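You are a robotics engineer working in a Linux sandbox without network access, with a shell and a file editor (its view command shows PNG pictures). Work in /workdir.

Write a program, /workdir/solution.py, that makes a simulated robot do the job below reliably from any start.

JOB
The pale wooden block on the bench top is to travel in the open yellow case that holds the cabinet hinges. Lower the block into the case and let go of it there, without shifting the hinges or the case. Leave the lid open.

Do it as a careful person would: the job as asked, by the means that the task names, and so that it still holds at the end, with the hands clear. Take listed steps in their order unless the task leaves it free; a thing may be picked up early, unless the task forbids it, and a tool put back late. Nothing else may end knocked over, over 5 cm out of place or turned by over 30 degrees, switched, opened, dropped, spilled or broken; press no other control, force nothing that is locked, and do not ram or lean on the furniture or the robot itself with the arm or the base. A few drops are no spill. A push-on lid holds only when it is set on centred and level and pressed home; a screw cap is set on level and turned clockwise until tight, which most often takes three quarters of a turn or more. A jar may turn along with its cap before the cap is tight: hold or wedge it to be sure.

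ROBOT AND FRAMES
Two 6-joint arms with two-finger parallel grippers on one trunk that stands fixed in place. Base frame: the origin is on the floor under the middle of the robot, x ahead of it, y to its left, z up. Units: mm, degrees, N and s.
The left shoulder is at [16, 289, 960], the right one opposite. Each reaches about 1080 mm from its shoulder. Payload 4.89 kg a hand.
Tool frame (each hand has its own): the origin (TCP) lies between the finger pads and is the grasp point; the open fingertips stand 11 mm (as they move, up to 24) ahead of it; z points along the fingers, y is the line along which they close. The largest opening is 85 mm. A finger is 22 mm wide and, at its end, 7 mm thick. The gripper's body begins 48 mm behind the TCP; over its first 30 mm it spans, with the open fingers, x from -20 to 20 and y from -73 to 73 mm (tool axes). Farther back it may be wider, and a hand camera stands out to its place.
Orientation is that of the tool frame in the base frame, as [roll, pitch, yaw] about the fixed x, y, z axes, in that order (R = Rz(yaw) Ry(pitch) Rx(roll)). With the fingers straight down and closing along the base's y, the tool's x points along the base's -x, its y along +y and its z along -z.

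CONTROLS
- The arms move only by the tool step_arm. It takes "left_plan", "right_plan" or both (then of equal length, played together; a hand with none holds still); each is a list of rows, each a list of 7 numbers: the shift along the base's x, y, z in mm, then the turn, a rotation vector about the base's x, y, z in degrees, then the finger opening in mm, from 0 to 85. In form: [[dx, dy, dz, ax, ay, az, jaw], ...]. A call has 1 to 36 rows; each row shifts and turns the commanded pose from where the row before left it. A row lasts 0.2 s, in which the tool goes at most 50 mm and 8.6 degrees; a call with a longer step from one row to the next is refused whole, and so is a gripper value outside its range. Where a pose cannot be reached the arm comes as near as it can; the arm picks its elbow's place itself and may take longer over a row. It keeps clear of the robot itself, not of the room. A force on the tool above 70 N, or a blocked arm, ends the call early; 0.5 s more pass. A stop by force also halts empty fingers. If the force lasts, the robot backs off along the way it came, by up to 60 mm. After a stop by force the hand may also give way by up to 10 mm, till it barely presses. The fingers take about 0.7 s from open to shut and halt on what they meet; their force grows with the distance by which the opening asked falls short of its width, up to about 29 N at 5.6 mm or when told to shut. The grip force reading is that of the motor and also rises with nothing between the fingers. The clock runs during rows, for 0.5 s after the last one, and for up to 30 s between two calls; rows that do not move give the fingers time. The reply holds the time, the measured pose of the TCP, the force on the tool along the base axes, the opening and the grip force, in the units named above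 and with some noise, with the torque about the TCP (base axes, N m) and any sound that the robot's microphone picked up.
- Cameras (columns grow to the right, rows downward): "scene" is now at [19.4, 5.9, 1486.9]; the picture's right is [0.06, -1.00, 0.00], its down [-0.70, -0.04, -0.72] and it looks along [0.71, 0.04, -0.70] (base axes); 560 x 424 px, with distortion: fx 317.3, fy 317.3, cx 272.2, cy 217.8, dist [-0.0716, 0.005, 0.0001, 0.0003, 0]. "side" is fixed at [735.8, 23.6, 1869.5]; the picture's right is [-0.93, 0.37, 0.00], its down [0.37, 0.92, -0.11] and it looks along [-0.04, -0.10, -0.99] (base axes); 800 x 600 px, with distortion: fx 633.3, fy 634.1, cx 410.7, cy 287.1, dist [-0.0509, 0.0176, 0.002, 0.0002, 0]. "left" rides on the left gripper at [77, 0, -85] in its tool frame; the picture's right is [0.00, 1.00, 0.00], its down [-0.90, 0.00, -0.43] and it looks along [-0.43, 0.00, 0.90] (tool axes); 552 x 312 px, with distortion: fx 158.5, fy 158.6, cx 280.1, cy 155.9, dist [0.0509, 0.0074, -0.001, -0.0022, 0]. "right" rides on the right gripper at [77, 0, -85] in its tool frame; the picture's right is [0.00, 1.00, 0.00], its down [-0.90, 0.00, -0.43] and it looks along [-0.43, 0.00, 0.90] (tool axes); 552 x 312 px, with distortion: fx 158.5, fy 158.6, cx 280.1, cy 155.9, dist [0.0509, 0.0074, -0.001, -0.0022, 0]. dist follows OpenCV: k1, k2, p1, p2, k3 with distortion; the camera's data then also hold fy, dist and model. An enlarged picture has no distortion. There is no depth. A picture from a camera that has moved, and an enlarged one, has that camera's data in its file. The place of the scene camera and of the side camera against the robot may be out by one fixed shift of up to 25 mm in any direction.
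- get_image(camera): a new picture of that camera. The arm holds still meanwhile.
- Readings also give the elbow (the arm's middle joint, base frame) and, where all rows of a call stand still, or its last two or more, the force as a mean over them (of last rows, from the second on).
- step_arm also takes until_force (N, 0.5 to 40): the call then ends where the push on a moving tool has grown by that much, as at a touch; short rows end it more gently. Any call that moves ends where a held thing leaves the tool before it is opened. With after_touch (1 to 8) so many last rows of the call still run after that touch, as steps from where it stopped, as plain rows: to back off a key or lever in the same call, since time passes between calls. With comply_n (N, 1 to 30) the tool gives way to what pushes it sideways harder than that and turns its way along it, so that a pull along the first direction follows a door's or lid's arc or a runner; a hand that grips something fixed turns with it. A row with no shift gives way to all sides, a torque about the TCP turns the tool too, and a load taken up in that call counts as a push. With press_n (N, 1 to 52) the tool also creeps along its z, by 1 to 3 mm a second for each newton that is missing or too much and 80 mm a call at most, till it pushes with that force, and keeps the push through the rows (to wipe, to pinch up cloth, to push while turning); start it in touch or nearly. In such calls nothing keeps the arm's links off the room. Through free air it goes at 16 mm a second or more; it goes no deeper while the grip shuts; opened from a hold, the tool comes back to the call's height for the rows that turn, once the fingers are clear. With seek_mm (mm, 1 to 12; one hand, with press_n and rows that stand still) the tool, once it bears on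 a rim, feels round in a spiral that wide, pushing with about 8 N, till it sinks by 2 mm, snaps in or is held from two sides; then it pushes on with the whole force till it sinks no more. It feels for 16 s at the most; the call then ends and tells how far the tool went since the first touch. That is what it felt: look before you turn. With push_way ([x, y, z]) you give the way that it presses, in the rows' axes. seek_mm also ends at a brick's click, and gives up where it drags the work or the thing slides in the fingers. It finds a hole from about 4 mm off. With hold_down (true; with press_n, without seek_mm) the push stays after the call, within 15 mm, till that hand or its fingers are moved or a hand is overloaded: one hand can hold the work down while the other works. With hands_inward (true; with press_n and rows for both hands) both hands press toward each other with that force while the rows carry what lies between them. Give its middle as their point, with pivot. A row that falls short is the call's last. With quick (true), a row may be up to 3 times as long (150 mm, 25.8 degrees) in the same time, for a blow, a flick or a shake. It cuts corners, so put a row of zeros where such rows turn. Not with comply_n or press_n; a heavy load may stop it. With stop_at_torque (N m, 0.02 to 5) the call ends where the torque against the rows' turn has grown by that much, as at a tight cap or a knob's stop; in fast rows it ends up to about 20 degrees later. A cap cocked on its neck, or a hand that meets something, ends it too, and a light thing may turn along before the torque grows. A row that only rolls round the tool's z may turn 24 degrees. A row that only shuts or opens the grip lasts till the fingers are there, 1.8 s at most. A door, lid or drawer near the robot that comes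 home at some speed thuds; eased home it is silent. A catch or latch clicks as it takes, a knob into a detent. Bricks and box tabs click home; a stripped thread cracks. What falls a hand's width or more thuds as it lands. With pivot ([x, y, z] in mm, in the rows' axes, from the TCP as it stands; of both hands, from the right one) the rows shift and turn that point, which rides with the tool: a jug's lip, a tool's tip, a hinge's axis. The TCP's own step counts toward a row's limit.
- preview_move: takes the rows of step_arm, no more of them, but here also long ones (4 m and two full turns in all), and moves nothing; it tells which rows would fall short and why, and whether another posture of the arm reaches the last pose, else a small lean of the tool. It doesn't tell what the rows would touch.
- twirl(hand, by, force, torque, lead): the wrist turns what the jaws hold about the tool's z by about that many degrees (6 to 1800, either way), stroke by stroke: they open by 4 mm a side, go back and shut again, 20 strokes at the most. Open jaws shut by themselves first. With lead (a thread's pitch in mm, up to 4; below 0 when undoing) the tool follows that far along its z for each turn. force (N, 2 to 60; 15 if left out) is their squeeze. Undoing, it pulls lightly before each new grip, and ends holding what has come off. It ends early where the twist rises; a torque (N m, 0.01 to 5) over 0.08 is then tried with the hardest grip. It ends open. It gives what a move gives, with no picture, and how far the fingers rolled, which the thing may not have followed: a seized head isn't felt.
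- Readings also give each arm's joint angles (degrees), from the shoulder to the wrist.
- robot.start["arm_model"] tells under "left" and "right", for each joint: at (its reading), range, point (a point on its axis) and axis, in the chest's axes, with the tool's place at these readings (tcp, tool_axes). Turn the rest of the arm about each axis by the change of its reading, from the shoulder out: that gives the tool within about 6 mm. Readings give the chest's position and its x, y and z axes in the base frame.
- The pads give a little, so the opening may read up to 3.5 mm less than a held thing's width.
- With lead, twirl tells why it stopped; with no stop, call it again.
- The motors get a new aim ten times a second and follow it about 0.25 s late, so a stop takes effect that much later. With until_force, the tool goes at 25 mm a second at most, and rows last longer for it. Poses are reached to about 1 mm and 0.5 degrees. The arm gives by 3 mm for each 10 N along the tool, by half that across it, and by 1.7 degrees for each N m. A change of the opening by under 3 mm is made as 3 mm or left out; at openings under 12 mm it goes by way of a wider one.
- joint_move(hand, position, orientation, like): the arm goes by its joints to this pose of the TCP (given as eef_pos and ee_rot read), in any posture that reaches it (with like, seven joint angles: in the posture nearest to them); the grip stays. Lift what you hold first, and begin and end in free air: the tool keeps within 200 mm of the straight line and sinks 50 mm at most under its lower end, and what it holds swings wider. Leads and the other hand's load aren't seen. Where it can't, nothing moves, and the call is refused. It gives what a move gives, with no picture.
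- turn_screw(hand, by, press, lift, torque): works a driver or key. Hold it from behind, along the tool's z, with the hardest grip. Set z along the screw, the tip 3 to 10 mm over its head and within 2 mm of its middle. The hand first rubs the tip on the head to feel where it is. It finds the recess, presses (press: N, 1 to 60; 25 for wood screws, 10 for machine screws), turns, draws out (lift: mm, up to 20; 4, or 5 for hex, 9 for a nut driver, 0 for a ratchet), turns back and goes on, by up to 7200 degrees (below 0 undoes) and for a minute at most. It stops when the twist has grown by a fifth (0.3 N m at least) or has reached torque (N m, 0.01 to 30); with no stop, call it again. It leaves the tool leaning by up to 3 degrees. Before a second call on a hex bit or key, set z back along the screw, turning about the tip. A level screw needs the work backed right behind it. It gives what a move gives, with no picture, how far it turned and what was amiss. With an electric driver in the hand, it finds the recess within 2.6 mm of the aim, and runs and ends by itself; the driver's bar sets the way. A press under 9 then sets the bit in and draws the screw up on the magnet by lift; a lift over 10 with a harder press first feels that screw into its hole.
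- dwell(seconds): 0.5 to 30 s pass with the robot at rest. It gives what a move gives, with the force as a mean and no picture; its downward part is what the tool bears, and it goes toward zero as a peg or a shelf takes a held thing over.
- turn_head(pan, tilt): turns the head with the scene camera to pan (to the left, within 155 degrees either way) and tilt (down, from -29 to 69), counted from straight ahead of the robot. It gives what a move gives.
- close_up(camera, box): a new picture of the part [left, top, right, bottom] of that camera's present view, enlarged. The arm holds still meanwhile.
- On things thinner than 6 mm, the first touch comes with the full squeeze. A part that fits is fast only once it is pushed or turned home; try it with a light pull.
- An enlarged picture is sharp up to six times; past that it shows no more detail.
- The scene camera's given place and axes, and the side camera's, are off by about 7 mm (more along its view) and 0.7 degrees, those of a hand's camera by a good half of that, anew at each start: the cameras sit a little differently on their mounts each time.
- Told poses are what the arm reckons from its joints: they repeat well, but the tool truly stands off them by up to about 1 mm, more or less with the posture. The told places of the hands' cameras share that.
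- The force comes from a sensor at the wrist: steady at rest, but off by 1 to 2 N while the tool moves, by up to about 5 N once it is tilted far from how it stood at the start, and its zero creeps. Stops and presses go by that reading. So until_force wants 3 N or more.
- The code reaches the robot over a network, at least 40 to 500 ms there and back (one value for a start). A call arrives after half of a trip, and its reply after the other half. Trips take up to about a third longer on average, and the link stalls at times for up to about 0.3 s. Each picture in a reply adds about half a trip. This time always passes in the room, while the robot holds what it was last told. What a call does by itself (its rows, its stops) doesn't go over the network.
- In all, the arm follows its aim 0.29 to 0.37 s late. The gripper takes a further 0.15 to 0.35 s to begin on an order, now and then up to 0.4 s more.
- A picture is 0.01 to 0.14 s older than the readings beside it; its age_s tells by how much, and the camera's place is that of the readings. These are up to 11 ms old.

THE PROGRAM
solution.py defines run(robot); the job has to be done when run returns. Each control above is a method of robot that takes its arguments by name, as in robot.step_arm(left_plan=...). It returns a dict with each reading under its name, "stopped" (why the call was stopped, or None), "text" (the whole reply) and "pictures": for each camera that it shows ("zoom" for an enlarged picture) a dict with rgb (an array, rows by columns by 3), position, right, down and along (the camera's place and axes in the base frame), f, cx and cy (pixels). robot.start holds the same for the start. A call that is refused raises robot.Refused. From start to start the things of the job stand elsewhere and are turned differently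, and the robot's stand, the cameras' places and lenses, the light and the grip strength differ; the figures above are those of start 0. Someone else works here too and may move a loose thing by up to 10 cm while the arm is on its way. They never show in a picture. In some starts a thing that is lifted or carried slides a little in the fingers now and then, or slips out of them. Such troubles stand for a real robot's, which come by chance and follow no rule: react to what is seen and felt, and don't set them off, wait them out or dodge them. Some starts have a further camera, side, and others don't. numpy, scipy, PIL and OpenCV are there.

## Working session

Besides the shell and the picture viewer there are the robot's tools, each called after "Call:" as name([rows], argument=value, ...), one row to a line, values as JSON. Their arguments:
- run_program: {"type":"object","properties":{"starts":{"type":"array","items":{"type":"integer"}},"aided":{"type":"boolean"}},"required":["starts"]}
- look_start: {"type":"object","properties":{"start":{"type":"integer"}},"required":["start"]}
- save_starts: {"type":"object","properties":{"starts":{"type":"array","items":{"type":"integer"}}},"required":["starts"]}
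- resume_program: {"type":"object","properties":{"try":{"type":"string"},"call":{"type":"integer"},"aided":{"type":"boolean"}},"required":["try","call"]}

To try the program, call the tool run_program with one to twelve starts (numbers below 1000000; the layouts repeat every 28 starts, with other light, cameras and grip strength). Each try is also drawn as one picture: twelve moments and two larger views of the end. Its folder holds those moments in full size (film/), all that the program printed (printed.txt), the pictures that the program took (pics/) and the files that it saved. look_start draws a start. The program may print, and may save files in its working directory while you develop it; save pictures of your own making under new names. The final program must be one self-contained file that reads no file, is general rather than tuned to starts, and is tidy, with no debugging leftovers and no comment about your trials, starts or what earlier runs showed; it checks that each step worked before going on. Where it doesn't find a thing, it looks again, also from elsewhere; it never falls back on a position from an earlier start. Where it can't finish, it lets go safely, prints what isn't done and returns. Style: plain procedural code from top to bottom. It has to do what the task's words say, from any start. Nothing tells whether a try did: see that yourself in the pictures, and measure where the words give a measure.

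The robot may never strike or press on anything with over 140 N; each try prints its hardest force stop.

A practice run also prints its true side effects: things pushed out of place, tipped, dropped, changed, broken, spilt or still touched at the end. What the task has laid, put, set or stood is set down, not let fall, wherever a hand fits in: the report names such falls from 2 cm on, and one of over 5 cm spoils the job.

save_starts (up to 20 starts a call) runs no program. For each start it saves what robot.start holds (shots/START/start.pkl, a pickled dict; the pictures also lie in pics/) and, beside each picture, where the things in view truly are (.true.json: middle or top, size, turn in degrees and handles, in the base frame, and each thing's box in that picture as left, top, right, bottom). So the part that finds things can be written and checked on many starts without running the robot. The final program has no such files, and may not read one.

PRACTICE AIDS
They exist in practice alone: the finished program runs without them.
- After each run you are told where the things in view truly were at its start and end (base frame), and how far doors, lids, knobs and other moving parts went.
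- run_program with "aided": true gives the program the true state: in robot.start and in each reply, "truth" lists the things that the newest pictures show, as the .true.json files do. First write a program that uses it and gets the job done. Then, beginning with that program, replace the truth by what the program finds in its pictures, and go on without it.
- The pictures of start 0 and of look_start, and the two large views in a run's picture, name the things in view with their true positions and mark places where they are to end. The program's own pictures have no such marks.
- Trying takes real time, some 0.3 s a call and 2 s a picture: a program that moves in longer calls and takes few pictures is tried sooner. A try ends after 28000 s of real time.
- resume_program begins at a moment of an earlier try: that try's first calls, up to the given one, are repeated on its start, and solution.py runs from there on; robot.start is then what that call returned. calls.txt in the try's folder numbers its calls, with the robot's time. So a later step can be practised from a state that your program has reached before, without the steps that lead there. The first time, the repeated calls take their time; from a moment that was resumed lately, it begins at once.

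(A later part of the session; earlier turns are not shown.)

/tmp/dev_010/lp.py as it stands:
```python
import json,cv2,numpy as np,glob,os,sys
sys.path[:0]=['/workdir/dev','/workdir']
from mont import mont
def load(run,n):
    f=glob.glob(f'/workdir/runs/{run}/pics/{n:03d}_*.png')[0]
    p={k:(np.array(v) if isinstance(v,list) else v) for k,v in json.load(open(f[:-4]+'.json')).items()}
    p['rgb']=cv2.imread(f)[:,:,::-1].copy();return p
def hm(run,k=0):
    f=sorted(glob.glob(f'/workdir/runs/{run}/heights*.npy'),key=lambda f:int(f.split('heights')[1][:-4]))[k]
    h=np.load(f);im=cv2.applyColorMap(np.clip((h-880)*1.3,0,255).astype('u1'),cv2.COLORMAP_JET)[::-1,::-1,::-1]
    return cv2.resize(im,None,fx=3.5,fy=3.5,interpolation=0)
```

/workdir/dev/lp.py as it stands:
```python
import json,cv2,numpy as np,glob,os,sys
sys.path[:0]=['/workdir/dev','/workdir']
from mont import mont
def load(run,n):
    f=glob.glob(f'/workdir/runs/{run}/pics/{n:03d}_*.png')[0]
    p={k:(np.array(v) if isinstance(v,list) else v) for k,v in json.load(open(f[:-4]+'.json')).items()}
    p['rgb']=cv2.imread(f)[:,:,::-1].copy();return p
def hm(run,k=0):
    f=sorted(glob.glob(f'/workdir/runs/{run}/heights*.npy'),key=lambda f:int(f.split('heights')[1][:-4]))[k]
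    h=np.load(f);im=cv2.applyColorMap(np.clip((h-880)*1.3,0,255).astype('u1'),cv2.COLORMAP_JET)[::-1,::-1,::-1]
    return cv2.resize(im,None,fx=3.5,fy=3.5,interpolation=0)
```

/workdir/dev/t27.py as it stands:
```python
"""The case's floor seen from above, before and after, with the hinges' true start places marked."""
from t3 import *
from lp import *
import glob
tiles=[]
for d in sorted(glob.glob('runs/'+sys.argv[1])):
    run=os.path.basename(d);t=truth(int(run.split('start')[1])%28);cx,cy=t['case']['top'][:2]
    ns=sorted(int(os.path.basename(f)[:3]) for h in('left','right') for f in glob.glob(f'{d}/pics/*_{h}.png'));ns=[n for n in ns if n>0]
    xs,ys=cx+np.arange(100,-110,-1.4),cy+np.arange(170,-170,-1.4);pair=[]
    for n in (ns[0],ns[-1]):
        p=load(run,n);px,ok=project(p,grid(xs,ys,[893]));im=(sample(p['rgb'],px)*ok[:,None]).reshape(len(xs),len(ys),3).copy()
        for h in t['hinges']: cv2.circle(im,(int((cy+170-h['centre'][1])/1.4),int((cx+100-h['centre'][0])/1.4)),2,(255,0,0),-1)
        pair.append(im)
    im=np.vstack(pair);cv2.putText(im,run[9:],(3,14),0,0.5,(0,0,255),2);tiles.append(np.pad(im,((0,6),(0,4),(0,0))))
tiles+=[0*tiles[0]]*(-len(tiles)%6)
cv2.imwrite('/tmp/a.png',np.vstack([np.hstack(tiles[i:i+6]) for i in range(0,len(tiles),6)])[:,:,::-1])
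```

Call:
run_program(starts=[5600,5601,5602,5603,5604,5605,5606,5607,5608,5609,5610,5620])

```text
start 5600: the program ran to its end; ended at 66 s after 30 calls; force stops 0; side effects: none; picture: runs/021_start5600/film.png
truly, at the start (base frame, mm): cleat block middle [765.0, 166.0, 915.0], turned 68.0 degrees; hinge case top [910.0, -175.0, 885.0], turned -90.0 degrees; vise handle middle [595.0, 450.0, 942.0], turned to 0.0 degrees (shut 0.0, open 2700.0); hinge case right latch middle [754.0, -288.0, 930.0], turned to 60.0 degrees (shut 0.0, open 60.0); vise jaw middle [728.0, 450.0, 953.0], slid to 0.0 (shut 0.0, open 45.0); hinge case left latch middle [754.0, -62.0, 930.0], turned to 60.0 degrees (shut 0.0, open 60.0)
truly, at the end (base frame, mm): cleat block middle [860.0, -128.0, 920.0], turned 90.0 degrees; hinge case top [910.0, -175.0, 885.0], turned -90.0 degrees; vise handle middle [595.0, 450.0, 942.0], turned to 0.0 degrees (shut 0.0, open 2700.0)
truly, parts that move: vise handle turns from 0 (shut) to 2700 (open) degrees: 0 at the start, 0 to 0 on the way, 0 at the end; hinge case right latch turns from 0 (shut) to 60 (open) degrees: 60 at the start, 60 to 60 on the way, 60 at the end; vise jaw slides from 0 (shut) to 45 (open) mm: 0 at the start, 0 to 0 on the way, 0 at the end; hinge case left latch turns from 0 (shut) to 60 (open) degrees: 60 at the start, 60 to 60 on the way, 60 at the end; hinge case lid turns from 0 (shut) to 100 (open) degrees: 100 at the start, 100 to 100 on the way, 100 at the end; nailer safety nose slides from 0 (shut) to 5 (open) mm: -0 at the start, -0 to -0 on the way, -0 at the end; palm sander switch turns from -24 (shut) to 24 (open) degrees: -24 at the start, -24 to -24 on the way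, -24 at the end; sander pad turns from 0 (shut) to 360 (open) degrees: 0 at the start, 0 to 0 on the way, 0 at the end
Done: the block is in the case, beside the hinges.

start 5601: the program ran to its end; ended at 59 s after 28 calls; force stops 0; side effects: none; picture: runs/021_start5601/film.png
truly, at the start (base frame, mm): cleat block middle [697.0, 85.0, 915.0], turned 5.0 degrees; hinge case top [812.0, -200.0, 885.0], turned -90.0 degrees; vise handle middle [545.0, 500.0, 942.0], turned to 0.0 degrees (shut 0.0, open 2700.0); hinge case left latch middle [656.0, -87.0, 930.0], turned to 60.0 degrees (shut 0.0, open 60.0); vise jaw middle [678.0, 500.0, 953.0], slid to 0.0 (shut 0.0, open 45.0); hinge case right latch middle [656.0, -313.0, 930.0], turned to 60.0 degrees (shut 0.0, open 60.0); palm sander switch middle [900.0, 200.0, 961.0], turned to -24.0 degrees (shut -24.0, open 24.0)
truly, at the end (base frame, mm): cleat block middle [757.0, -180.0, 920.0], turned 90.0 degrees; hinge case top [812.0, -200.0, 885.0], turned -90.0 degrees; vise handle middle [545.0, 500.0, 942.0], turned to 0.0 degrees (shut 0.0, open 2700.0); vise jaw middle [678.0, 500.0, 953.0], slid to 0.0 (shut 0.0, open 45.0)
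truly, parts that move: vise handle turns from 0 (shut) to 2700 (open) degrees: 0 at the start, 0 to 0 on the way, 0 at the end; hinge case left latch turns from 0 (shut) to 60 (open) degrees: 60 at the start, 60 to 60 on the way, 60 at the end; vise jaw slides from 0 (shut) to 45 (open) mm: 0 at the start, 0 to 0 on the way, 0 at the end; hinge case right latch turns from 0 (shut) to 60 (open) degrees: 60 at the start, 60 to 60 on the way, 60 at the end; palm sander switch turns from -24 (shut) to 24 (open) degrees: -24 at the start, -24 to -24 on the way, -24 at the end; hinge case lid turns from 0 (shut) to 100 (open) degrees: 100 at the start, 100 to 100 on the way, 100 at the end; sander pad turns from 0 (shut) to 360 (open) degrees: 0 at the start, 0 to 0 on the way, 0 at the end
Done: the block is in the case, beside the hinges.

start 5602: the program ran to its end; ended at 62 s after 28 calls; force stops 0; side effects: none; picture: runs/021_start5602/film.png
truly, at the start (base frame, mm): cleat block middle [868.0, 290.0, 915.0], turned 154.0 degrees; hinge case top [796.0, -250.0, 885.0], turned -90.0 degrees; hinge case left latch middle [640.0, -137.0, 930.0], turned to 60.0 degrees (shut 0.0, open 60.0); hinge case right latch middle [640.0, -363.0, 930.0], turned to 60.0 degrees (shut 0.0, open 60.0); vise handle middle [545.0, 450.0, 942.0], turned to 0.0 degrees (shut 0.0, open 2700.0)
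truly, at the end (base frame, mm): cleat block middle [744.0, -222.0, 920.0], turned 90.0 degrees; hinge case top [796.0, -250.0, 885.0], turned -90.0 degrees; vise handle middle [545.0, 450.0, 942.0], turned to 0.0 degrees (shut 0.0, open 2700.0); vise jaw middle [678.0, 450.0, 953.0], slid to 0.0 (shut 0.0, open 45.0); hinge case right latch middle [640.0, -363.0, 930.0], turned to 60.0 degrees (shut 0.0, open 60.0)
truly, parts that move: hinge case left latch turns from 0 (shut) to 60 (open) degrees: 60 at the start, 60 to 60 on the way, 60 at the end; hinge case right latch turns from 0 (shut) to 60 (open) degrees: 60 at the start, 60 to 60 on the way, 60 at the end; vise handle turns from 0 (shut) to 2700 (open) degrees: 0 at the start, 0 to 0 on the way, 0 at the end; vise jaw slides from 0 (shut) to 45 (open) mm: 0 at the start, 0 to 0 on the way, 0 at the end; hinge case lid turns from 0 (shut) to 100 (open) degrees: 100 at the start, 100 to 100 on the way, 100 at the end; palm sander switch turns from -24 (shut) to 24 (open) degrees: -24 at the start, -24 to -24 on the way, -24 at the end; sander pad turns from 0 (shut) to 360 (open) degrees: 0 at the start, 0 to 0 on the way, 0 at the end
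Done: the block is in the case, beside the hinges.

start 5603: the program ran to its end; ended at 69 s after 30 calls; force stops 0; side effects: none; picture: runs/021_start5603/film.png
truly, at the start (base frame, mm): cleat block middle [924.0, 355.0, 915.0], turned 104.0 degrees; hinge case top [960.0, -33.0, 885.0], turned -90.0 degrees; vise handle middle [645.0, 550.0, 942.0], turned to 0.0 degrees (shut 0.0, open 2700.0); hinge case left latch middle [804.0, 80.0, 930.0], turned to 60.0 degrees (shut 0.0, open 60.0)
truly, at the end (base frame, mm): cleat block middle [910.0, 13.0, 920.0], turned 90.0 degrees; hinge case top [960.0, -33.0, 885.0], turned -90.0 degrees; vise handle middle [645.0, 550.0, 942.0], turned to 0.0 degrees (shut 0.0, open 2700.0)
truly, parts that move: vise handle turns from 0 (shut) to 2700 (open) degrees: 0 at the start, 0 to 0 on the way, 0 at the end; hinge case left latch turns from 0 (shut) to 60 (open) degrees: 60 at the start, 60 to 60 on the way, 60 at the end; hinge case lid turns from 0 (shut) to 100 (open) degrees: 100 at the start, 100 to 100 on the way, 100 at the end; hinge case right latch turns from 0 (shut) to 60 (open) degrees: 60 at the start, 60 to 60 on the way, 60 at the end; palm sander switch turns from -24 (shut) to 24 (open) degrees: -24 at the start, -24 to -24 on the way, -24 at the end; sander pad turns from 0 (shut) to 360 (open) degrees: 0 at the start, 0 to 0 on the way, 0 at the end; vise jaw slides from 0 (shut) to 45 (open) mm: 0 at the start, 0 to 0 on the way, 0 at the end
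Done: the block is in the case, beside the hinges.

start 5604: the program ran to its end; ended at 56 s after 28 calls; force stops 0; side effects: none; picture: runs/021_start5604/film.png
truly, at the start (base frame, mm): cleat block middle [736.0, 294.0, 915.0], turned -56.0 degrees; hinge case top [860.0, -11.0, 885.0], turned -90.0 degrees; vise handle middle [545.0, 550.0, 942.0], turned to 0.0 degrees (shut 0.0, open 2700.0); hinge case left latch middle [704.0, 102.0, 930.0], turned to 60.0 degrees (shut 0.0, open 60.0); hinge case right latch middle [704.0, -124.0, 930.0], turned to 60.0 degrees (shut 0.0, open 60.0); vise jaw middle [678.0, 550.0, 953.0], slid to 0.0 (shut 0.0, open 45.0)
truly, at the end (base frame, mm): cleat block middle [802.0, 22.0, 920.0], turned 90.0 degrees; hinge case top [860.0, -11.0, 885.0], turned -90.0 degrees; vise handle middle [545.0, 550.0, 942.0], turned to 0.0 degrees (shut 0.0, open 2700.0); vise jaw middle [678.0, 550.0, 953.0], slid to 0.0 (shut 0.0, open 45.0)
truly, parts that move: vise handle turns from 0 (shut) to 2700 (open) degrees: 0 at the start, 0 to 0 on the way, 0 at the end; hinge case left latch turns from 0 (shut) to 60 (open) degrees: 60 at the start, 60 to 60 on the way, 60 at the end; hinge case right latch turns from 0 (shut) to 60 (open) degrees: 60 at the start, 60 to 60 on the way, 60 at the end; vise jaw slides from 0 (shut) to 45 (open) mm: 0 at the start, 0 to 0 on the way, 0 at the end; hinge case lid turns from 0 (shut) to 100 (open) degrees: 100 at the start, 100 to 100 on the way, 100 at the end; palm sander switch turns from -24 (shut) to 24 (open) degrees: -24 at the start, -24 to -24 on the way, -24 at the end; sander pad turns from 0 (shut) to 360 (open) degrees: 0 at the start,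 0 to 0 on the way, 0 at the end
Done: the block is in the case, beside the hinges.

start 5605: the program ran to its end; ended at 118 s after 47 calls; force stops 0; side effects: none; picture: runs/021_start5605/film.png
truly, at the start (base frame, mm): cleat block middle [933.0, 255.0, 915.0], turned -136.0 degrees; hinge case top [960.0, -110.0, 885.0], turned -90.0 degrees; vise handle middle [645.0, 500.0, 942.0], turned to 0.0 degrees (shut 0.0, open 2700.0); vise jaw middle [778.0, 500.0, 953.0], slid to 0.0 (shut 0.0, open 45.0)
truly, at the end (base frame, mm): cleat block middle [914.0, -142.0, 920.0], turned -90.0 degrees; hinge case top [960.0, -110.0, 885.0], turned -90.0 degrees; vise handle middle [645.0, 500.0, 942.0], turned to 0.0 degrees (shut 0.0, open 2700.0)
truly, parts that move: vise handle turns from 0 (shut) to 2700 (open) degrees: 0 at the start, 0 to 0 on the way, 0 at the end; vise jaw slides from 0 (shut) to 45 (open) mm: 0 at the start, 0 to 0 on the way, 0 at the end; hinge case left latch turns from 0 (shut) to 60 (open) degrees: 60 at the start, 60 to 60 on the way, 60 at the end; hinge case lid turns from 0 (shut) to 100 (open) degrees: 100 at the start, 100 to 100 on the way, 100 at the end; palm sander switch turns from -24 (shut) to 24 (open) degrees: -24 at the start, -24 to -24 on the way, -24 at the end; hinge case right latch turns from 0 (shut) to 60 (open) degrees: 60 at the start, 60 to 60 on the way, 60 at the end; sander pad turns from 0 (shut) to 360 (open) degrees: 0 at the start, 0 to 0 on the way, 0 at the end
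Done: the block is in the case, beside the hinges.

start 5606: the program ran to its end; ended at 66 s after 30 calls; force stops 0; side effects: none; picture: runs/021_start5606/film.png
truly, at the start (base frame, mm): cleat block middle [915.0, 323.0, 915.0], turned 87.0 degrees; hinge case top [910.0, -77.0, 885.0], turned -90.0 degrees; hinge case right latch middle [754.0, -190.0, 930.0], turned to 60.0 degrees (shut 0.0, open 60.0)
truly, at the end (base frame, mm): cleat block middle [851.0, -46.0, 920.0], turned 90.0 degrees; hinge case top [910.0, -77.0, 885.0], turned -90.0 degrees; vise handle middle [595.0, 500.0, 942.0], turned to 0.0 degrees (shut 0.0, open 2700.0)
truly, parts that move: hinge case right latch turns from 0 (shut) to 60 (open) degrees: 60 at the start, 60 to 60 on the way, 60 at the end; vise handle turns from 0 (shut) to 2700 (open) degrees: 0 at the start, 0 to 0 on the way, 0 at the end; hinge case left latch turns from 0 (shut) to 60 (open) degrees: 60 at the start, 60 to 60 on the way, 60 at the end; hinge case lid turns from 0 (shut) to 100 (open) degrees: 100 at the start, 100 to 100 on the way, 100 at the end; palm sander switch turns from -24 (shut) to 24 (open) degrees: -24 at the start, -24 to -24 on the way, -24 at the end; sander pad turns from 0 (shut) to 360 (open) degrees: 0 at the start, 0 to 0 on the way, 0 at the end; vise jaw slides from 0 (shut) to 45 (open) mm: 0 at the start, 0 to 0 on the way, 0 at the end
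Done: the block is in the case, beside the hinges.

start 5607: the program ran to its end; ended at 65 s after 28 calls; force stops 0; side effects: none; picture: runs/021_start5607/film.png
truly, at the start (base frame, mm): cleat block middle [882.0, 267.0, 915.0], turned 83.0 degrees; hinge case top [874.0, -250.0, 885.0], turned -90.0 degrees; vise handle middle [595.0, 450.0, 942.0], turned to 0.0 degrees (shut 0.0, open 2700.0)
truly, at the end (base frame, mm): cleat block middle [824.0, -219.0, 920.0], turned 90.0 degrees; hinge case top [874.0, -250.0, 885.0], turned -90.0 degrees; vise handle middle [595.0, 450.0, 942.0], turned to 0.0 degrees (shut 0.0, open 2700.0)
truly, parts that move: vise handle turns from 0 (shut) to 2700 (open) degrees: 0 at the start, 0 to 0 on the way, 0 at the end; hinge case left latch turns from 0 (shut) to 60 (open) degrees: 60 at the start, 60 to 60 on the way, 60 at the end; hinge case lid turns from 0 (shut) to 100 (open) degrees: 100 at the start, 100 to 100 on the way, 100 at the end; palm sander switch turns from -24 (shut) to 24 (open) degrees: -24 at the start, -24 to -24 on the way, -24 at the end; hinge case right latch turns from 0 (shut) to 60 (open) degrees: 60 at the start, 60 to 60 on the way, 60 at the end; sander pad turns from 0 (shut) to 360 (open) degrees: 0 at the start, 0 to 0 on the way, 0 at the end; vise jaw slides from 0 (shut) to 45 (open) mm: 0 at the start, 0 to 0 on the way, 0 at the end
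Done: the block is in the case, beside the hinges.

start 5608: the program ran to its end; ended at 61 s after 29 calls; force stops 0; side effects: none; picture: runs/021_start5608/film.png
truly, at the start (base frame, mm): cleat block middle [783.0, 254.0, 915.0], turned -142.0 degrees; hinge case top [910.0, -38.0, 885.0], turned -90.0 degrees
truly, at the end (base frame, mm): cleat block middle [857.0, -9.0, 920.0], turned -90.0 degrees; hinge case top [910.0, -38.0, 885.0], turned -90.0 degrees; vise handle middle [595.0, 500.0, 942.0], turned to 0.0 degrees (shut 0.0, open 2700.0)
truly, parts that move: vise handle turns from 0 (shut) to 2700 (open) degrees: 0 at the start, 0 to 0 on the way, 0 at the end; hinge case left latch turns from 0 (shut) to 60 (open) degrees: 60 at the start, 60 to 60 on the way, 60 at the end; hinge case lid turns from 0 (shut) to 100 (open) degrees: 100 at the start, 100 to 100 on the way, 100 at the end; palm sander switch turns from -24 (shut) to 24 (open) degrees: -24 at the start, -24 to -24 on the way, -24 at the end; hinge case right latch turns from 0 (shut) to 60 (open) degrees: 60 at the start, 60 to 60 on the way, 60 at the end; sander pad turns from 0 (shut) to 360 (open) degrees: 0 at the start, 0 to 0 on the way, 0 at the end; vise jaw slides from 0 (shut) to 45 (open) mm: 0 at the start, 0 to 0 on the way, 0 at the end
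Done: the block is in the case, beside the hinges.

start 5609: the program ran to its end; ended at 67 s after 28 calls; force stops 0; side effects: none; picture: runs/021_start5609/film.png
truly, at the start (base frame, mm): cleat block middle [763.0, 401.0, 915.0], turned 163.0 degrees; hinge case top [805.0, -150.0, 885.0], turned -90.0 degrees; hinge case left latch middle [649.0, -37.0, 930.0], turned to 60.0 degrees (shut 0.0, open 60.0); hinge case right latch middle [649.0, -263.0, 930.0], turned to 60.0 degrees (shut 0.0, open 60.0); vise handle middle [545.0, 550.0, 942.0], turned to 0.0 degrees (shut 0.0, open 2700.0); vise jaw middle [678.0, 550.0, 953.0], slid to 0.0 (shut 0.0, open 45.0); palm sander switch middle [893.0, 250.0, 961.0], turned to -24.0 degrees (shut -24.0, open 24.0); battery pack middle [943.0, 250.0, 1020.0], turned -90.0 degrees
truly, at the end (base frame, mm): cleat block middle [747.0, -142.0, 920.0], turned -90.0 degrees; hinge case top [805.0, -150.0, 885.0], turned -90.0 degrees; vise handle middle [545.0, 550.0, 942.0], turned to 0.0 degrees (shut 0.0, open 2700.0); vise jaw middle [678.0, 550.0, 953.0], slid to 0.0 (shut 0.0, open 45.0)
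truly, parts that move: hinge case left latch turns from 0 (shut) to 60 (open) degrees: 60 at the start, 60 to 60 on the way, 60 at the end; hinge case right latch turns from 0 (shut) to 60 (open) degrees: 60 at the start, 60 to 60 on the way, 60 at the end; vise handle turns from 0 (shut) to 2700 (open) degrees: 0 at the start, 0 to 0 on the way, 0 at the end; vise jaw slides from 0 (shut) to 45 (open) mm: 0 at the start, 0 to 0 on the way, 0 at the end; palm sander switch turns from -24 (shut) to 24 (open) degrees: -24 at the start, -24 to -24 on the way, -24 at the end; hinge case lid turns from 0 (shut) to 100 (open) degrees: 100 at the start, 100 to 100 on the way, 100 at the end; sander pad turns from 0 (shut) to 360 (open) degrees: 0 at the start, 0 to 0 on the way, 0 at the end
Done: the block is in the case, beside the hinges.

start 5610: the program ran to its end; ended at 65 s after 29 calls; force stops 0; side effects: none; picture: runs/021_start5610/film.png
truly, at the start (base frame, mm): cleat block middle [683.0, 361.0, 915.0], turned -108.0 degrees; hinge case top [858.0, -150.0, 885.0], turned -90.0 degrees
truly, at the end (base frame, mm): cleat block middle [806.0, -120.0, 920.0], turned 90.0 degrees; hinge case top [858.0, -150.0, 885.0], turned -90.0 degrees; vise handle middle [595.0, 550.0, 942.0], turned to 0.0 degrees (shut 0.0, open 2700.0)
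truly, parts that move: vise handle turns from 0 (shut) to 2700 (open) degrees: 0 at the start, 0 to 0 on the way, 0 at the end; vise jaw slides from 0 (shut) to 45 (open) mm: 0 at the start, 0 to 0 on the way, 0 at the end; hinge case lid turns from 0 (shut) to 100 (open) degrees: 100 at the start, 100 to 100 on the way, 100 at the end; hinge case left latch turns from 0 (shut) to 60 (open) degrees: 60 at the start, 60 to 60 on the way, 60 at the end; palm sander switch turns from -24 (shut) to 24 (open) degrees: -24 at the start, -24 to -24 on the way, -24 at the end; hinge case right latch turns from 0 (shut) to 60 (open) degrees: 60 at the start, 60 to 60 on the way, 60 at the end; sander pad turns from 0 (shut) to 360 (open) degrees: 0 at the start, 0 to 0 on the way, 0 at the end
Done: the block is in the case, beside the hinges.

start 5620: the program ran to its end; ended at 57 s after 28 calls; force stops 0; side effects: none; picture: runs/021_start5620/film.png
truly, at the start (base frame, mm): cleat block middle [777.0, 294.0, 915.0], turned -141.0 degrees; hinge case top [860.0, -6.0, 885.0], turned -90.0 degrees; hinge case right latch middle [704.0, -119.0, 930.0], turned to 60.0 degrees (shut 0.0, open 60.0); hinge case left latch middle [704.0, 107.0, 930.0], turned to 60.0 degrees (shut 0.0, open 60.0); vise handle middle [545.0, 550.0, 942.0], turned to 0.0 degrees (shut 0.0, open 2700.0); vise jaw middle [678.0, 550.0, 953.0], slid to 0.0 (shut 0.0, open 45.0)
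truly, at the end (base frame, mm): cleat block middle [796.0, 40.0, 920.0], turned -90.0 degrees; hinge case top [860.0, -6.0, 885.0], turned -90.0 degrees; vise handle middle [545.0, 550.0, 942.0], turned to 0.0 degrees (shut 0.0, open 2700.0); vise jaw middle [678.0, 550.0, 953.0], slid to 0.0 (shut 0.0, open 45.0)
truly, parts that move: hinge case right latch turns from 0 (shut) to 60 (open) degrees: 60 at the start, 60 to 60 on the way, 60 at the end; hinge case left latch turns from 0 (shut) to 60 (open) degrees: 60 at the start, 60 to 60 on the way, 60 at the end; vise handle turns from 0 (shut) to 2700 (open) degrees: 0 at the start, 0 to 0 on the way, 0 at the end; vise jaw slides from 0 (shut) to 45 (open) mm: 0 at the start, 0 to 0 on the way, 0 at the end; hinge case lid turns from 0 (shut) to 100 (open) degrees: 100 at the start, 100 to 100 on the way, 100 at the end; palm sander switch turns from -24 (shut) to 24 (open) degrees: -24 at the start, -24 to -24 on the way, -24 at the end; sander pad turns from 0 (shut) to 360 (open) degrees: 0 at the start, 0 to 0 on the way, 0 at the end
Done: the block is in the case, beside the hinges.
```

```bash
cd /workdir; md5sum solution.py; python3 dev/t27.py '021*'
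```

```text
5200b0d3c62e1b9530f731707f1d1d44  solution.py
```

View /tmp/a.png

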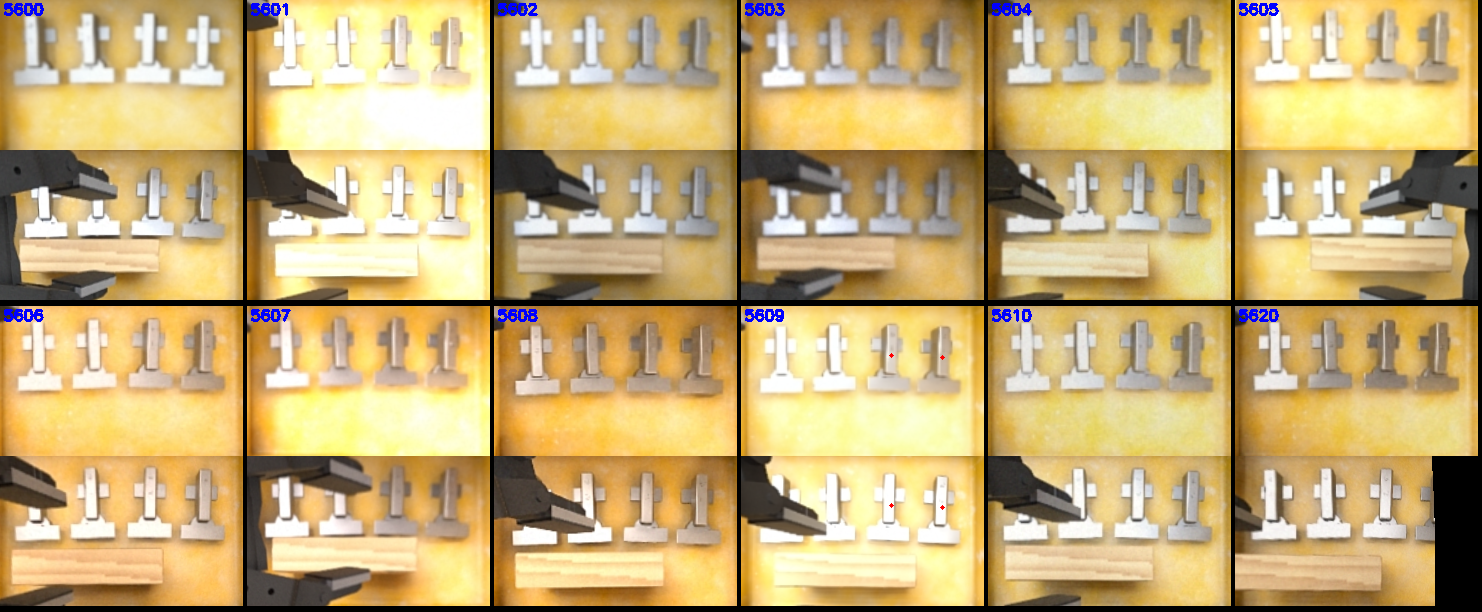

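Call:
run_program(starts=[5611,5612,5613,5614,5615,5616,5617,5618])

```text
start 5611: the program ran to its end; ended at 59 s after 28 calls; force stops 0; side effects: none; picture: runs/022_start5611/film.png
truly, at the start (base frame, mm): cleat block middle [729.0, 226.0, 915.0], turned 50.0 degrees; hinge case top [910.0, -69.0, 885.0], turned -90.0 degrees; vise handle middle [595.0, 450.0, 942.0], turned to 0.0 degrees (shut 0.0, open 2700.0); vise jaw middle [728.0, 450.0, 953.0], slid to 0.0 (shut 0.0, open 45.0); hinge case right latch middle [754.0, -182.0, 930.0], turned to 60.0 degrees (shut 0.0, open 60.0); hinge case left latch middle [754.0, 44.0, 930.0], turned to 60.0 degrees (shut 0.0, open 60.0)
truly, at the end (base frame, mm): cleat block middle [863.0, -39.0, 920.0], turned 90.0 degrees; hinge case top [910.0, -69.0, 885.0], turned -90.0 degrees; vise handle middle [595.0, 450.0, 942.0], turned to 0.0 degrees (shut 0.0, open 2700.0)
truly, parts that move: vise handle turns from 0 (shut) to 2700 (open) degrees: 0 at the start, 0 to 0 on the way, 0 at the end; vise jaw slides from 0 (shut) to 45 (open) mm: 0 at the start, 0 to 0 on the way, 0 at the end; hinge case right latch turns from 0 (shut) to 60 (open) degrees: 60 at the start, 60 to 60 on the way, 60 at the end; hinge case left latch turns from 0 (shut) to 60 (open) degrees: 60 at the start, 60 to 60 on the way, 60 at the end; hinge case lid turns from 0 (shut) to 100 (open) degrees: 100 at the start, 100 to 100 on the way, 100 at the end; sander pad turns from 0 (shut) to 360 (open) degrees: 0 at the start, 0 to 0 on the way, 0 at the end
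Done: the block is in the case, beside the hinges.

start 5612: the program ran to its end; ended at 66 s after 29 calls; force stops 0; side effects: none; picture: runs/022_start5612/film.png
truly, at the start (base frame, mm): cleat block middle [836.0, 282.0, 915.0], turned 131.0 degrees; hinge case top [837.0, -200.0, 885.0], turned -90.0 degrees; hinge case left latch middle [681.0, -87.0, 930.0], turned to 60.0 degrees (shut 0.0, open 60.0); vise handle middle [595.0, 500.0, 942.0], turned to 0.0 degrees (shut 0.0, open 2700.0); hinge case right latch middle [681.0, -313.0, 930.0], turned to 60.0 degrees (shut 0.0, open 60.0); vise jaw middle [728.0, 500.0, 953.0], slid to 0.0 (shut 0.0, open 45.0)
truly, at the end (base frame, mm): cleat block middle [788.0, -172.0, 920.0], turned 90.0 degrees; hinge case top [837.0, -200.0, 885.0], turned -90.0 degrees; vise handle middle [595.0, 500.0, 942.0], turned to 0.0 degrees (shut 0.0, open 2700.0)
truly, parts that move: hinge case left latch turns from 0 (shut) to 60 (open) degrees: 60 at the start, 60 to 60 on the way, 60 at the end; vise handle turns from 0 (shut) to 2700 (open) degrees: 0 at the start, 0 to 0 on the way, 0 at the end; hinge case right latch turns from 0 (shut) to 60 (open) degrees: 60 at the start, 60 to 60 on the way, 60 at the end; vise jaw slides from 0 (shut) to 45 (open) mm: 0 at the start, 0 to 0 on the way, 0 at the end; hinge case lid turns from 0 (shut) to 100 (open) degrees: 100 at the start, 100 to 100 on the way, 100 at the end; sander pad turns from 0 (shut) to 360 (open) degrees: 0 at the start, 0 to 0 on the way, 0 at the end; palm sander switch turns from -24 (shut) to 24 (open) degrees: -24 at the start, -24 to -24 on the way, -24 at the end
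Done: the block is in the case, beside the hinges.

start 5613: the program ran to its end; ended at 65 s after 28 calls; force stops 0; side effects: none; picture: runs/022_start5613/film.png
truly, at the start (base frame, mm): cleat block middle [793.0, 164.0, 915.0], turned 69.0 degrees; hinge case top [910.0, -102.0, 885.0], turned -90.0 degrees; hinge case right latch middle [754.0, -215.0, 930.0], turned to 60.0 degrees (shut 0.0, open 60.0)
truly, at the end (base frame, mm): cleat block middle [860.0, -62.0, 920.0], turned 90.0 degrees; hinge case top [910.0, -102.0, 885.0], turned -90.0 degrees; vise handle middle [595.0, 500.0, 942.0], turned to 0.0 degrees (shut 0.0, open 2700.0)
truly, parts that move: hinge case right latch turns from 0 (shut) to 60 (open) degrees: 60 at the start, 60 to 60 on the way, 60 at the end; vise handle turns from 0 (shut) to 2700 (open) degrees: 0 at the start, 0 to 0 on the way, 0 at the end; hinge case left latch turns from 0 (shut) to 60 (open) degrees: 60 at the start, 60 to 60 on the way, 60 at the end; hinge case lid turns from 0 (shut) to 100 (open) degrees: 100 at the start, 100 to 100 on the way, 100 at the end; palm sander switch turns from -24 (shut) to 24 (open) degrees: -24 at the start, -24 to -24 on the way, -24 at the end; sander pad turns from 0 (shut) to 360 (open) degrees: 0 at the start, 0 to 0 on the way, 0 at the end; vise jaw slides from 0 (shut) to 45 (open) mm: 0 at the start, 0 to 0 on the way, 0 at the end
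Done: the block is in the case, beside the hinges.

start 5614: the program ran to its end; ended at 61 s after 28 calls; force stops 0; side effects: none; picture: runs/022_start5614/film.png
truly, at the start (base frame, mm): cleat block middle [658.0, 179.0, 915.0], turned 163.0 degrees; hinge case top [860.0, -78.0, 885.0], turned -90.0 degrees; vise handle middle [545.0, 450.0, 942.0], turned to 0.0 degrees (shut 0.0, open 2700.0); vise jaw middle [678.0, 450.0, 953.0], slid to 0.0 (shut 0.0, open 45.0); hinge case left latch middle [704.0, 35.0, 930.0], turned to 60.0 degrees (shut 0.0, open 60.0); hinge case right latch middle [704.0, -191.0, 930.0], turned to 60.0 degrees (shut 0.0, open 60.0)
truly, at the end (base frame, mm): cleat block middle [805.0, -48.0, 920.0], turned -90.0 degrees; hinge case top [860.0, -78.0, 885.0], turned -90.0 degrees; vise handle middle [545.0, 450.0, 942.0], turned to 0.0 degrees (shut 0.0, open 2700.0); vise jaw middle [678.0, 450.0, 953.0], slid to 0.0 (shut 0.0, open 45.0)
truly, parts that move: vise handle turns from 0 (shut) to 2700 (open) degrees: 0 at the start, 0 to 0 on the way, 0 at the end; vise jaw slides from 0 (shut) to 45 (open) mm: 0 at the start, 0 to 0 on the way, 0 at the end; hinge case left latch turns from 0 (shut) to 60 (open) degrees: 60 at the start, 60 to 60 on the way, 60 at the end; hinge case right latch turns from 0 (shut) to 60 (open) degrees: 60 at the start, 60 to 60 on the way, 60 at the end; hinge case lid turns from 0 (shut) to 100 (open) degrees: 100 at the start, 100 to 100 on the way, 100 at the end; palm sander switch turns from -24 (shut) to 24 (open) degrees: -24 at the start, -24 to -24 on the way, -24 at the end; sander pad turns from 0 (shut) to 360 (open) degrees: 0 at the start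, 0 to 0 on the way, 0 at the end
Done: the block is in the case, beside the hinges.

start 5615: the program ran to its end; ended at 70 s after 28 calls; force stops 0; side effects: none; picture: runs/022_start5615/film.png
truly, at the start (base frame, mm): cleat block middle [702.0, 61.0, 915.0], turned -51.0 degrees; hinge case top [811.0, -250.0, 885.0], turned -90.0 degrees; hinge case right latch middle [655.0, -363.0, 930.0], turned to 60.0 degrees (shut 0.0, open 60.0); hinge case left latch middle [655.0, -137.0, 930.0], turned to 60.0 degrees (shut 0.0, open 60.0)
truly, at the end (base frame, mm): cleat block middle [763.0, -220.0, 920.0], turned 90.0 degrees; hinge case top [811.0, -250.0, 885.0], turned -90.0 degrees; vise handle middle [595.0, 450.0, 942.0], turned to 0.0 degrees (shut 0.0, open 2700.0)
truly, parts that move: hinge case right latch turns from 0 (shut) to 60 (open) degrees: 60 at the start, 60 to 60 on the way, 60 at the end; hinge case left latch turns from 0 (shut) to 60 (open) degrees: 60 at the start, 60 to 60 on the way, 60 at the end; vise handle turns from 0 (shut) to 2700 (open) degrees: 0 at the start, 0 to 0 on the way, 0 at the end; hinge case lid turns from 0 (shut) to 100 (open) degrees: 100 at the start, 100 to 100 on the way, 100 at the end; sander pad turns from 0 (shut) to 360 (open) degrees: 0 at the start, 0 to 0 on the way, 0 at the end; vise jaw slides from 0 (shut) to 45 (open) mm: 0 at the start, 0 to 0 on the way, 0 at the end; palm sander switch turns from -24 (shut) to 24 (open) degrees: -24 at the start, -24 to -24 on the way, -24 at the end
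Done: the block is in the case, beside the hinges.

start 5616: the program ran to its end; ended at 76 s after 28 calls; force stops 0; side effects: none; picture: runs/022_start5616/film.png
truly, at the start (base frame, mm): cleat block middle [874.0, 286.0, 915.0], turned 49.0 degrees; hinge case top [910.0, -142.0, 885.0], turned -90.0 degrees; vise handle middle [595.0, 450.0, 942.0], turned to 0.0 degrees (shut 0.0, open 2700.0); hinge case left latch middle [754.0, -29.0, 930.0], turned to 60.0 degrees (shut 0.0, open 60.0); hinge case right latch middle [754.0, -255.0, 930.0], turned to 60.0 degrees (shut 0.0, open 60.0); vise jaw middle [728.0, 450.0, 953.0], slid to 0.0 (shut 0.0, open 45.0)
truly, at the end (base frame, mm): cleat block middle [860.0, -110.0, 920.0], turned -90.0 degrees; hinge case top [910.0, -142.0, 885.0], turned -90.0 degrees; vise handle middle [595.0, 450.0, 942.0], turned to 0.0 degrees (shut 0.0, open 2700.0)
truly, parts that move: vise handle turns from 0 (shut) to 2700 (open) degrees: 0 at the start, 0 to 0 on the way, 0 at the end; hinge case left latch turns from 0 (shut) to 60 (open) degrees: 60 at the start, 60 to 60 on the way, 60 at the end; hinge case right latch turns from 0 (shut) to 60 (open) degrees: 60 at the start, 60 to 60 on the way, 60 at the end; vise jaw slides from 0 (shut) to 45 (open) mm: 0 at the start, 0 to 0 on the way, 0 at the end; hinge case lid turns from 0 (shut) to 100 (open) degrees: 100 at the start, 100 to 100 on the way, 100 at the end; palm sander switch turns from -24 (shut) to 24 (open) degrees: -24 at the start, -24 to -24 on the way, -24 at the end; sander pad turns from 0 (shut) to 360 (open) degrees: 0 at the start, 0 to 0 on the way, 0 at the end
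Done: the block is in the case, beside the hinges.

start 5617: the program ran to its end; ended at 74 s after 29 calls; force stops 0; side effects: none; picture: runs/022_start5617/film.png
truly, at the start (base frame, mm): cleat block middle [1025.0, 243.0, 915.0], turned 10.0 degrees; hinge case top [960.0, -37.0, 885.0], turned -90.0 degrees
truly, at the end (base frame, mm): cleat block middle [911.0, -6.0, 920.0], turned -90.0 degrees; hinge case top [960.0, -37.0, 885.0], turned -90.0 degrees; vise handle middle [645.0, 550.0, 942.0], turned to 0.0 degrees (shut 0.0, open 2700.0)
truly, parts that move: vise handle turns from 0 (shut) to 2700 (open) degrees: 0 at the start, 0 to 0 on the way, 0 at the end; hinge case left latch turns from 0 (shut) to 60 (open) degrees: 60 at the start, 60 to 60 on the way, 60 at the end; hinge case lid turns from 0 (shut) to 100 (open) degrees: 100 at the start, 100 to 100 on the way, 100 at the end; hinge case right latch turns from 0 (shut) to 60 (open) degrees: 60 at the start, 60 to 60 on the way, 60 at the end; palm sander switch turns from -24 (shut) to 24 (open) degrees: -24 at the start, -24 to -24 on the way, -24 at the end; sander pad turns from 0 (shut) to 360 (open) degrees: 0 at the start, 0 to 0 on the way, 0 at the end; vise jaw slides from 0 (shut) to 45 (open) mm: 0 at the start, 0 to 0 on the way, 0 at the end
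Done: the block is in the case, beside the hinges.

start 5618: the program ran to its end; ended at 68 s after 28 calls; force stops 0; side effects: none; picture: runs/022_start5618/film.png
truly, at the start (base frame, mm): cleat block middle [855.0, 372.0, 915.0], turned -81.0 degrees; hinge case top [910.0, -72.0, 885.0], turned -90.0 degrees; hinge case right latch middle [754.0, -185.0, 930.0], turned to 60.0 degrees (shut 0.0, open 60.0); hinge case left latch middle [754.0, 41.0, 930.0], turned to 60.0 degrees (shut 0.0, open 60.0)
truly, at the end (base frame, mm): cleat block middle [863.0, -41.0, 920.0], turned 90.0 degrees; hinge case top [910.0, -72.0, 885.0], turned -90.0 degrees; vise handle middle [595.0, 550.0, 942.0], turned to 0.0 degrees (shut 0.0, open 2700.0); vise jaw middle [728.0, 550.0, 953.0], slid to 0.0 (shut 0.0, open 45.0)
truly, parts that move: hinge case right latch turns from 0 (shut) to 60 (open) degrees: 60 at the start, 60 to 60 on the way, 60 at the end; hinge case left latch turns from 0 (shut) to 60 (open) degrees: 60 at the start, 60 to 60 on the way, 60 at the end; vise handle turns from 0 (shut) to 2700 (open) degrees: 0 at the start, 0 to 0 on the way, 0 at the end; vise jaw slides from 0 (shut) to 45 (open) mm: 0 at the start, 0 to 0 on the way, 0 at the end; hinge case lid turns from 0 (shut) to 100 (open) degrees: 100 at the start, 100 to 100 on the way, 100 at the end; palm sander switch turns from -24 (shut) to 24 (open) degrees: -24 at the start, -24 to -24 on the way, -24 at the end; sander pad turns from 0 (shut) to 360 (open) degrees: 0 at the start, 0 to 0 on the way, 0 at the end
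Done: the block is in the case, beside the hinges.
```

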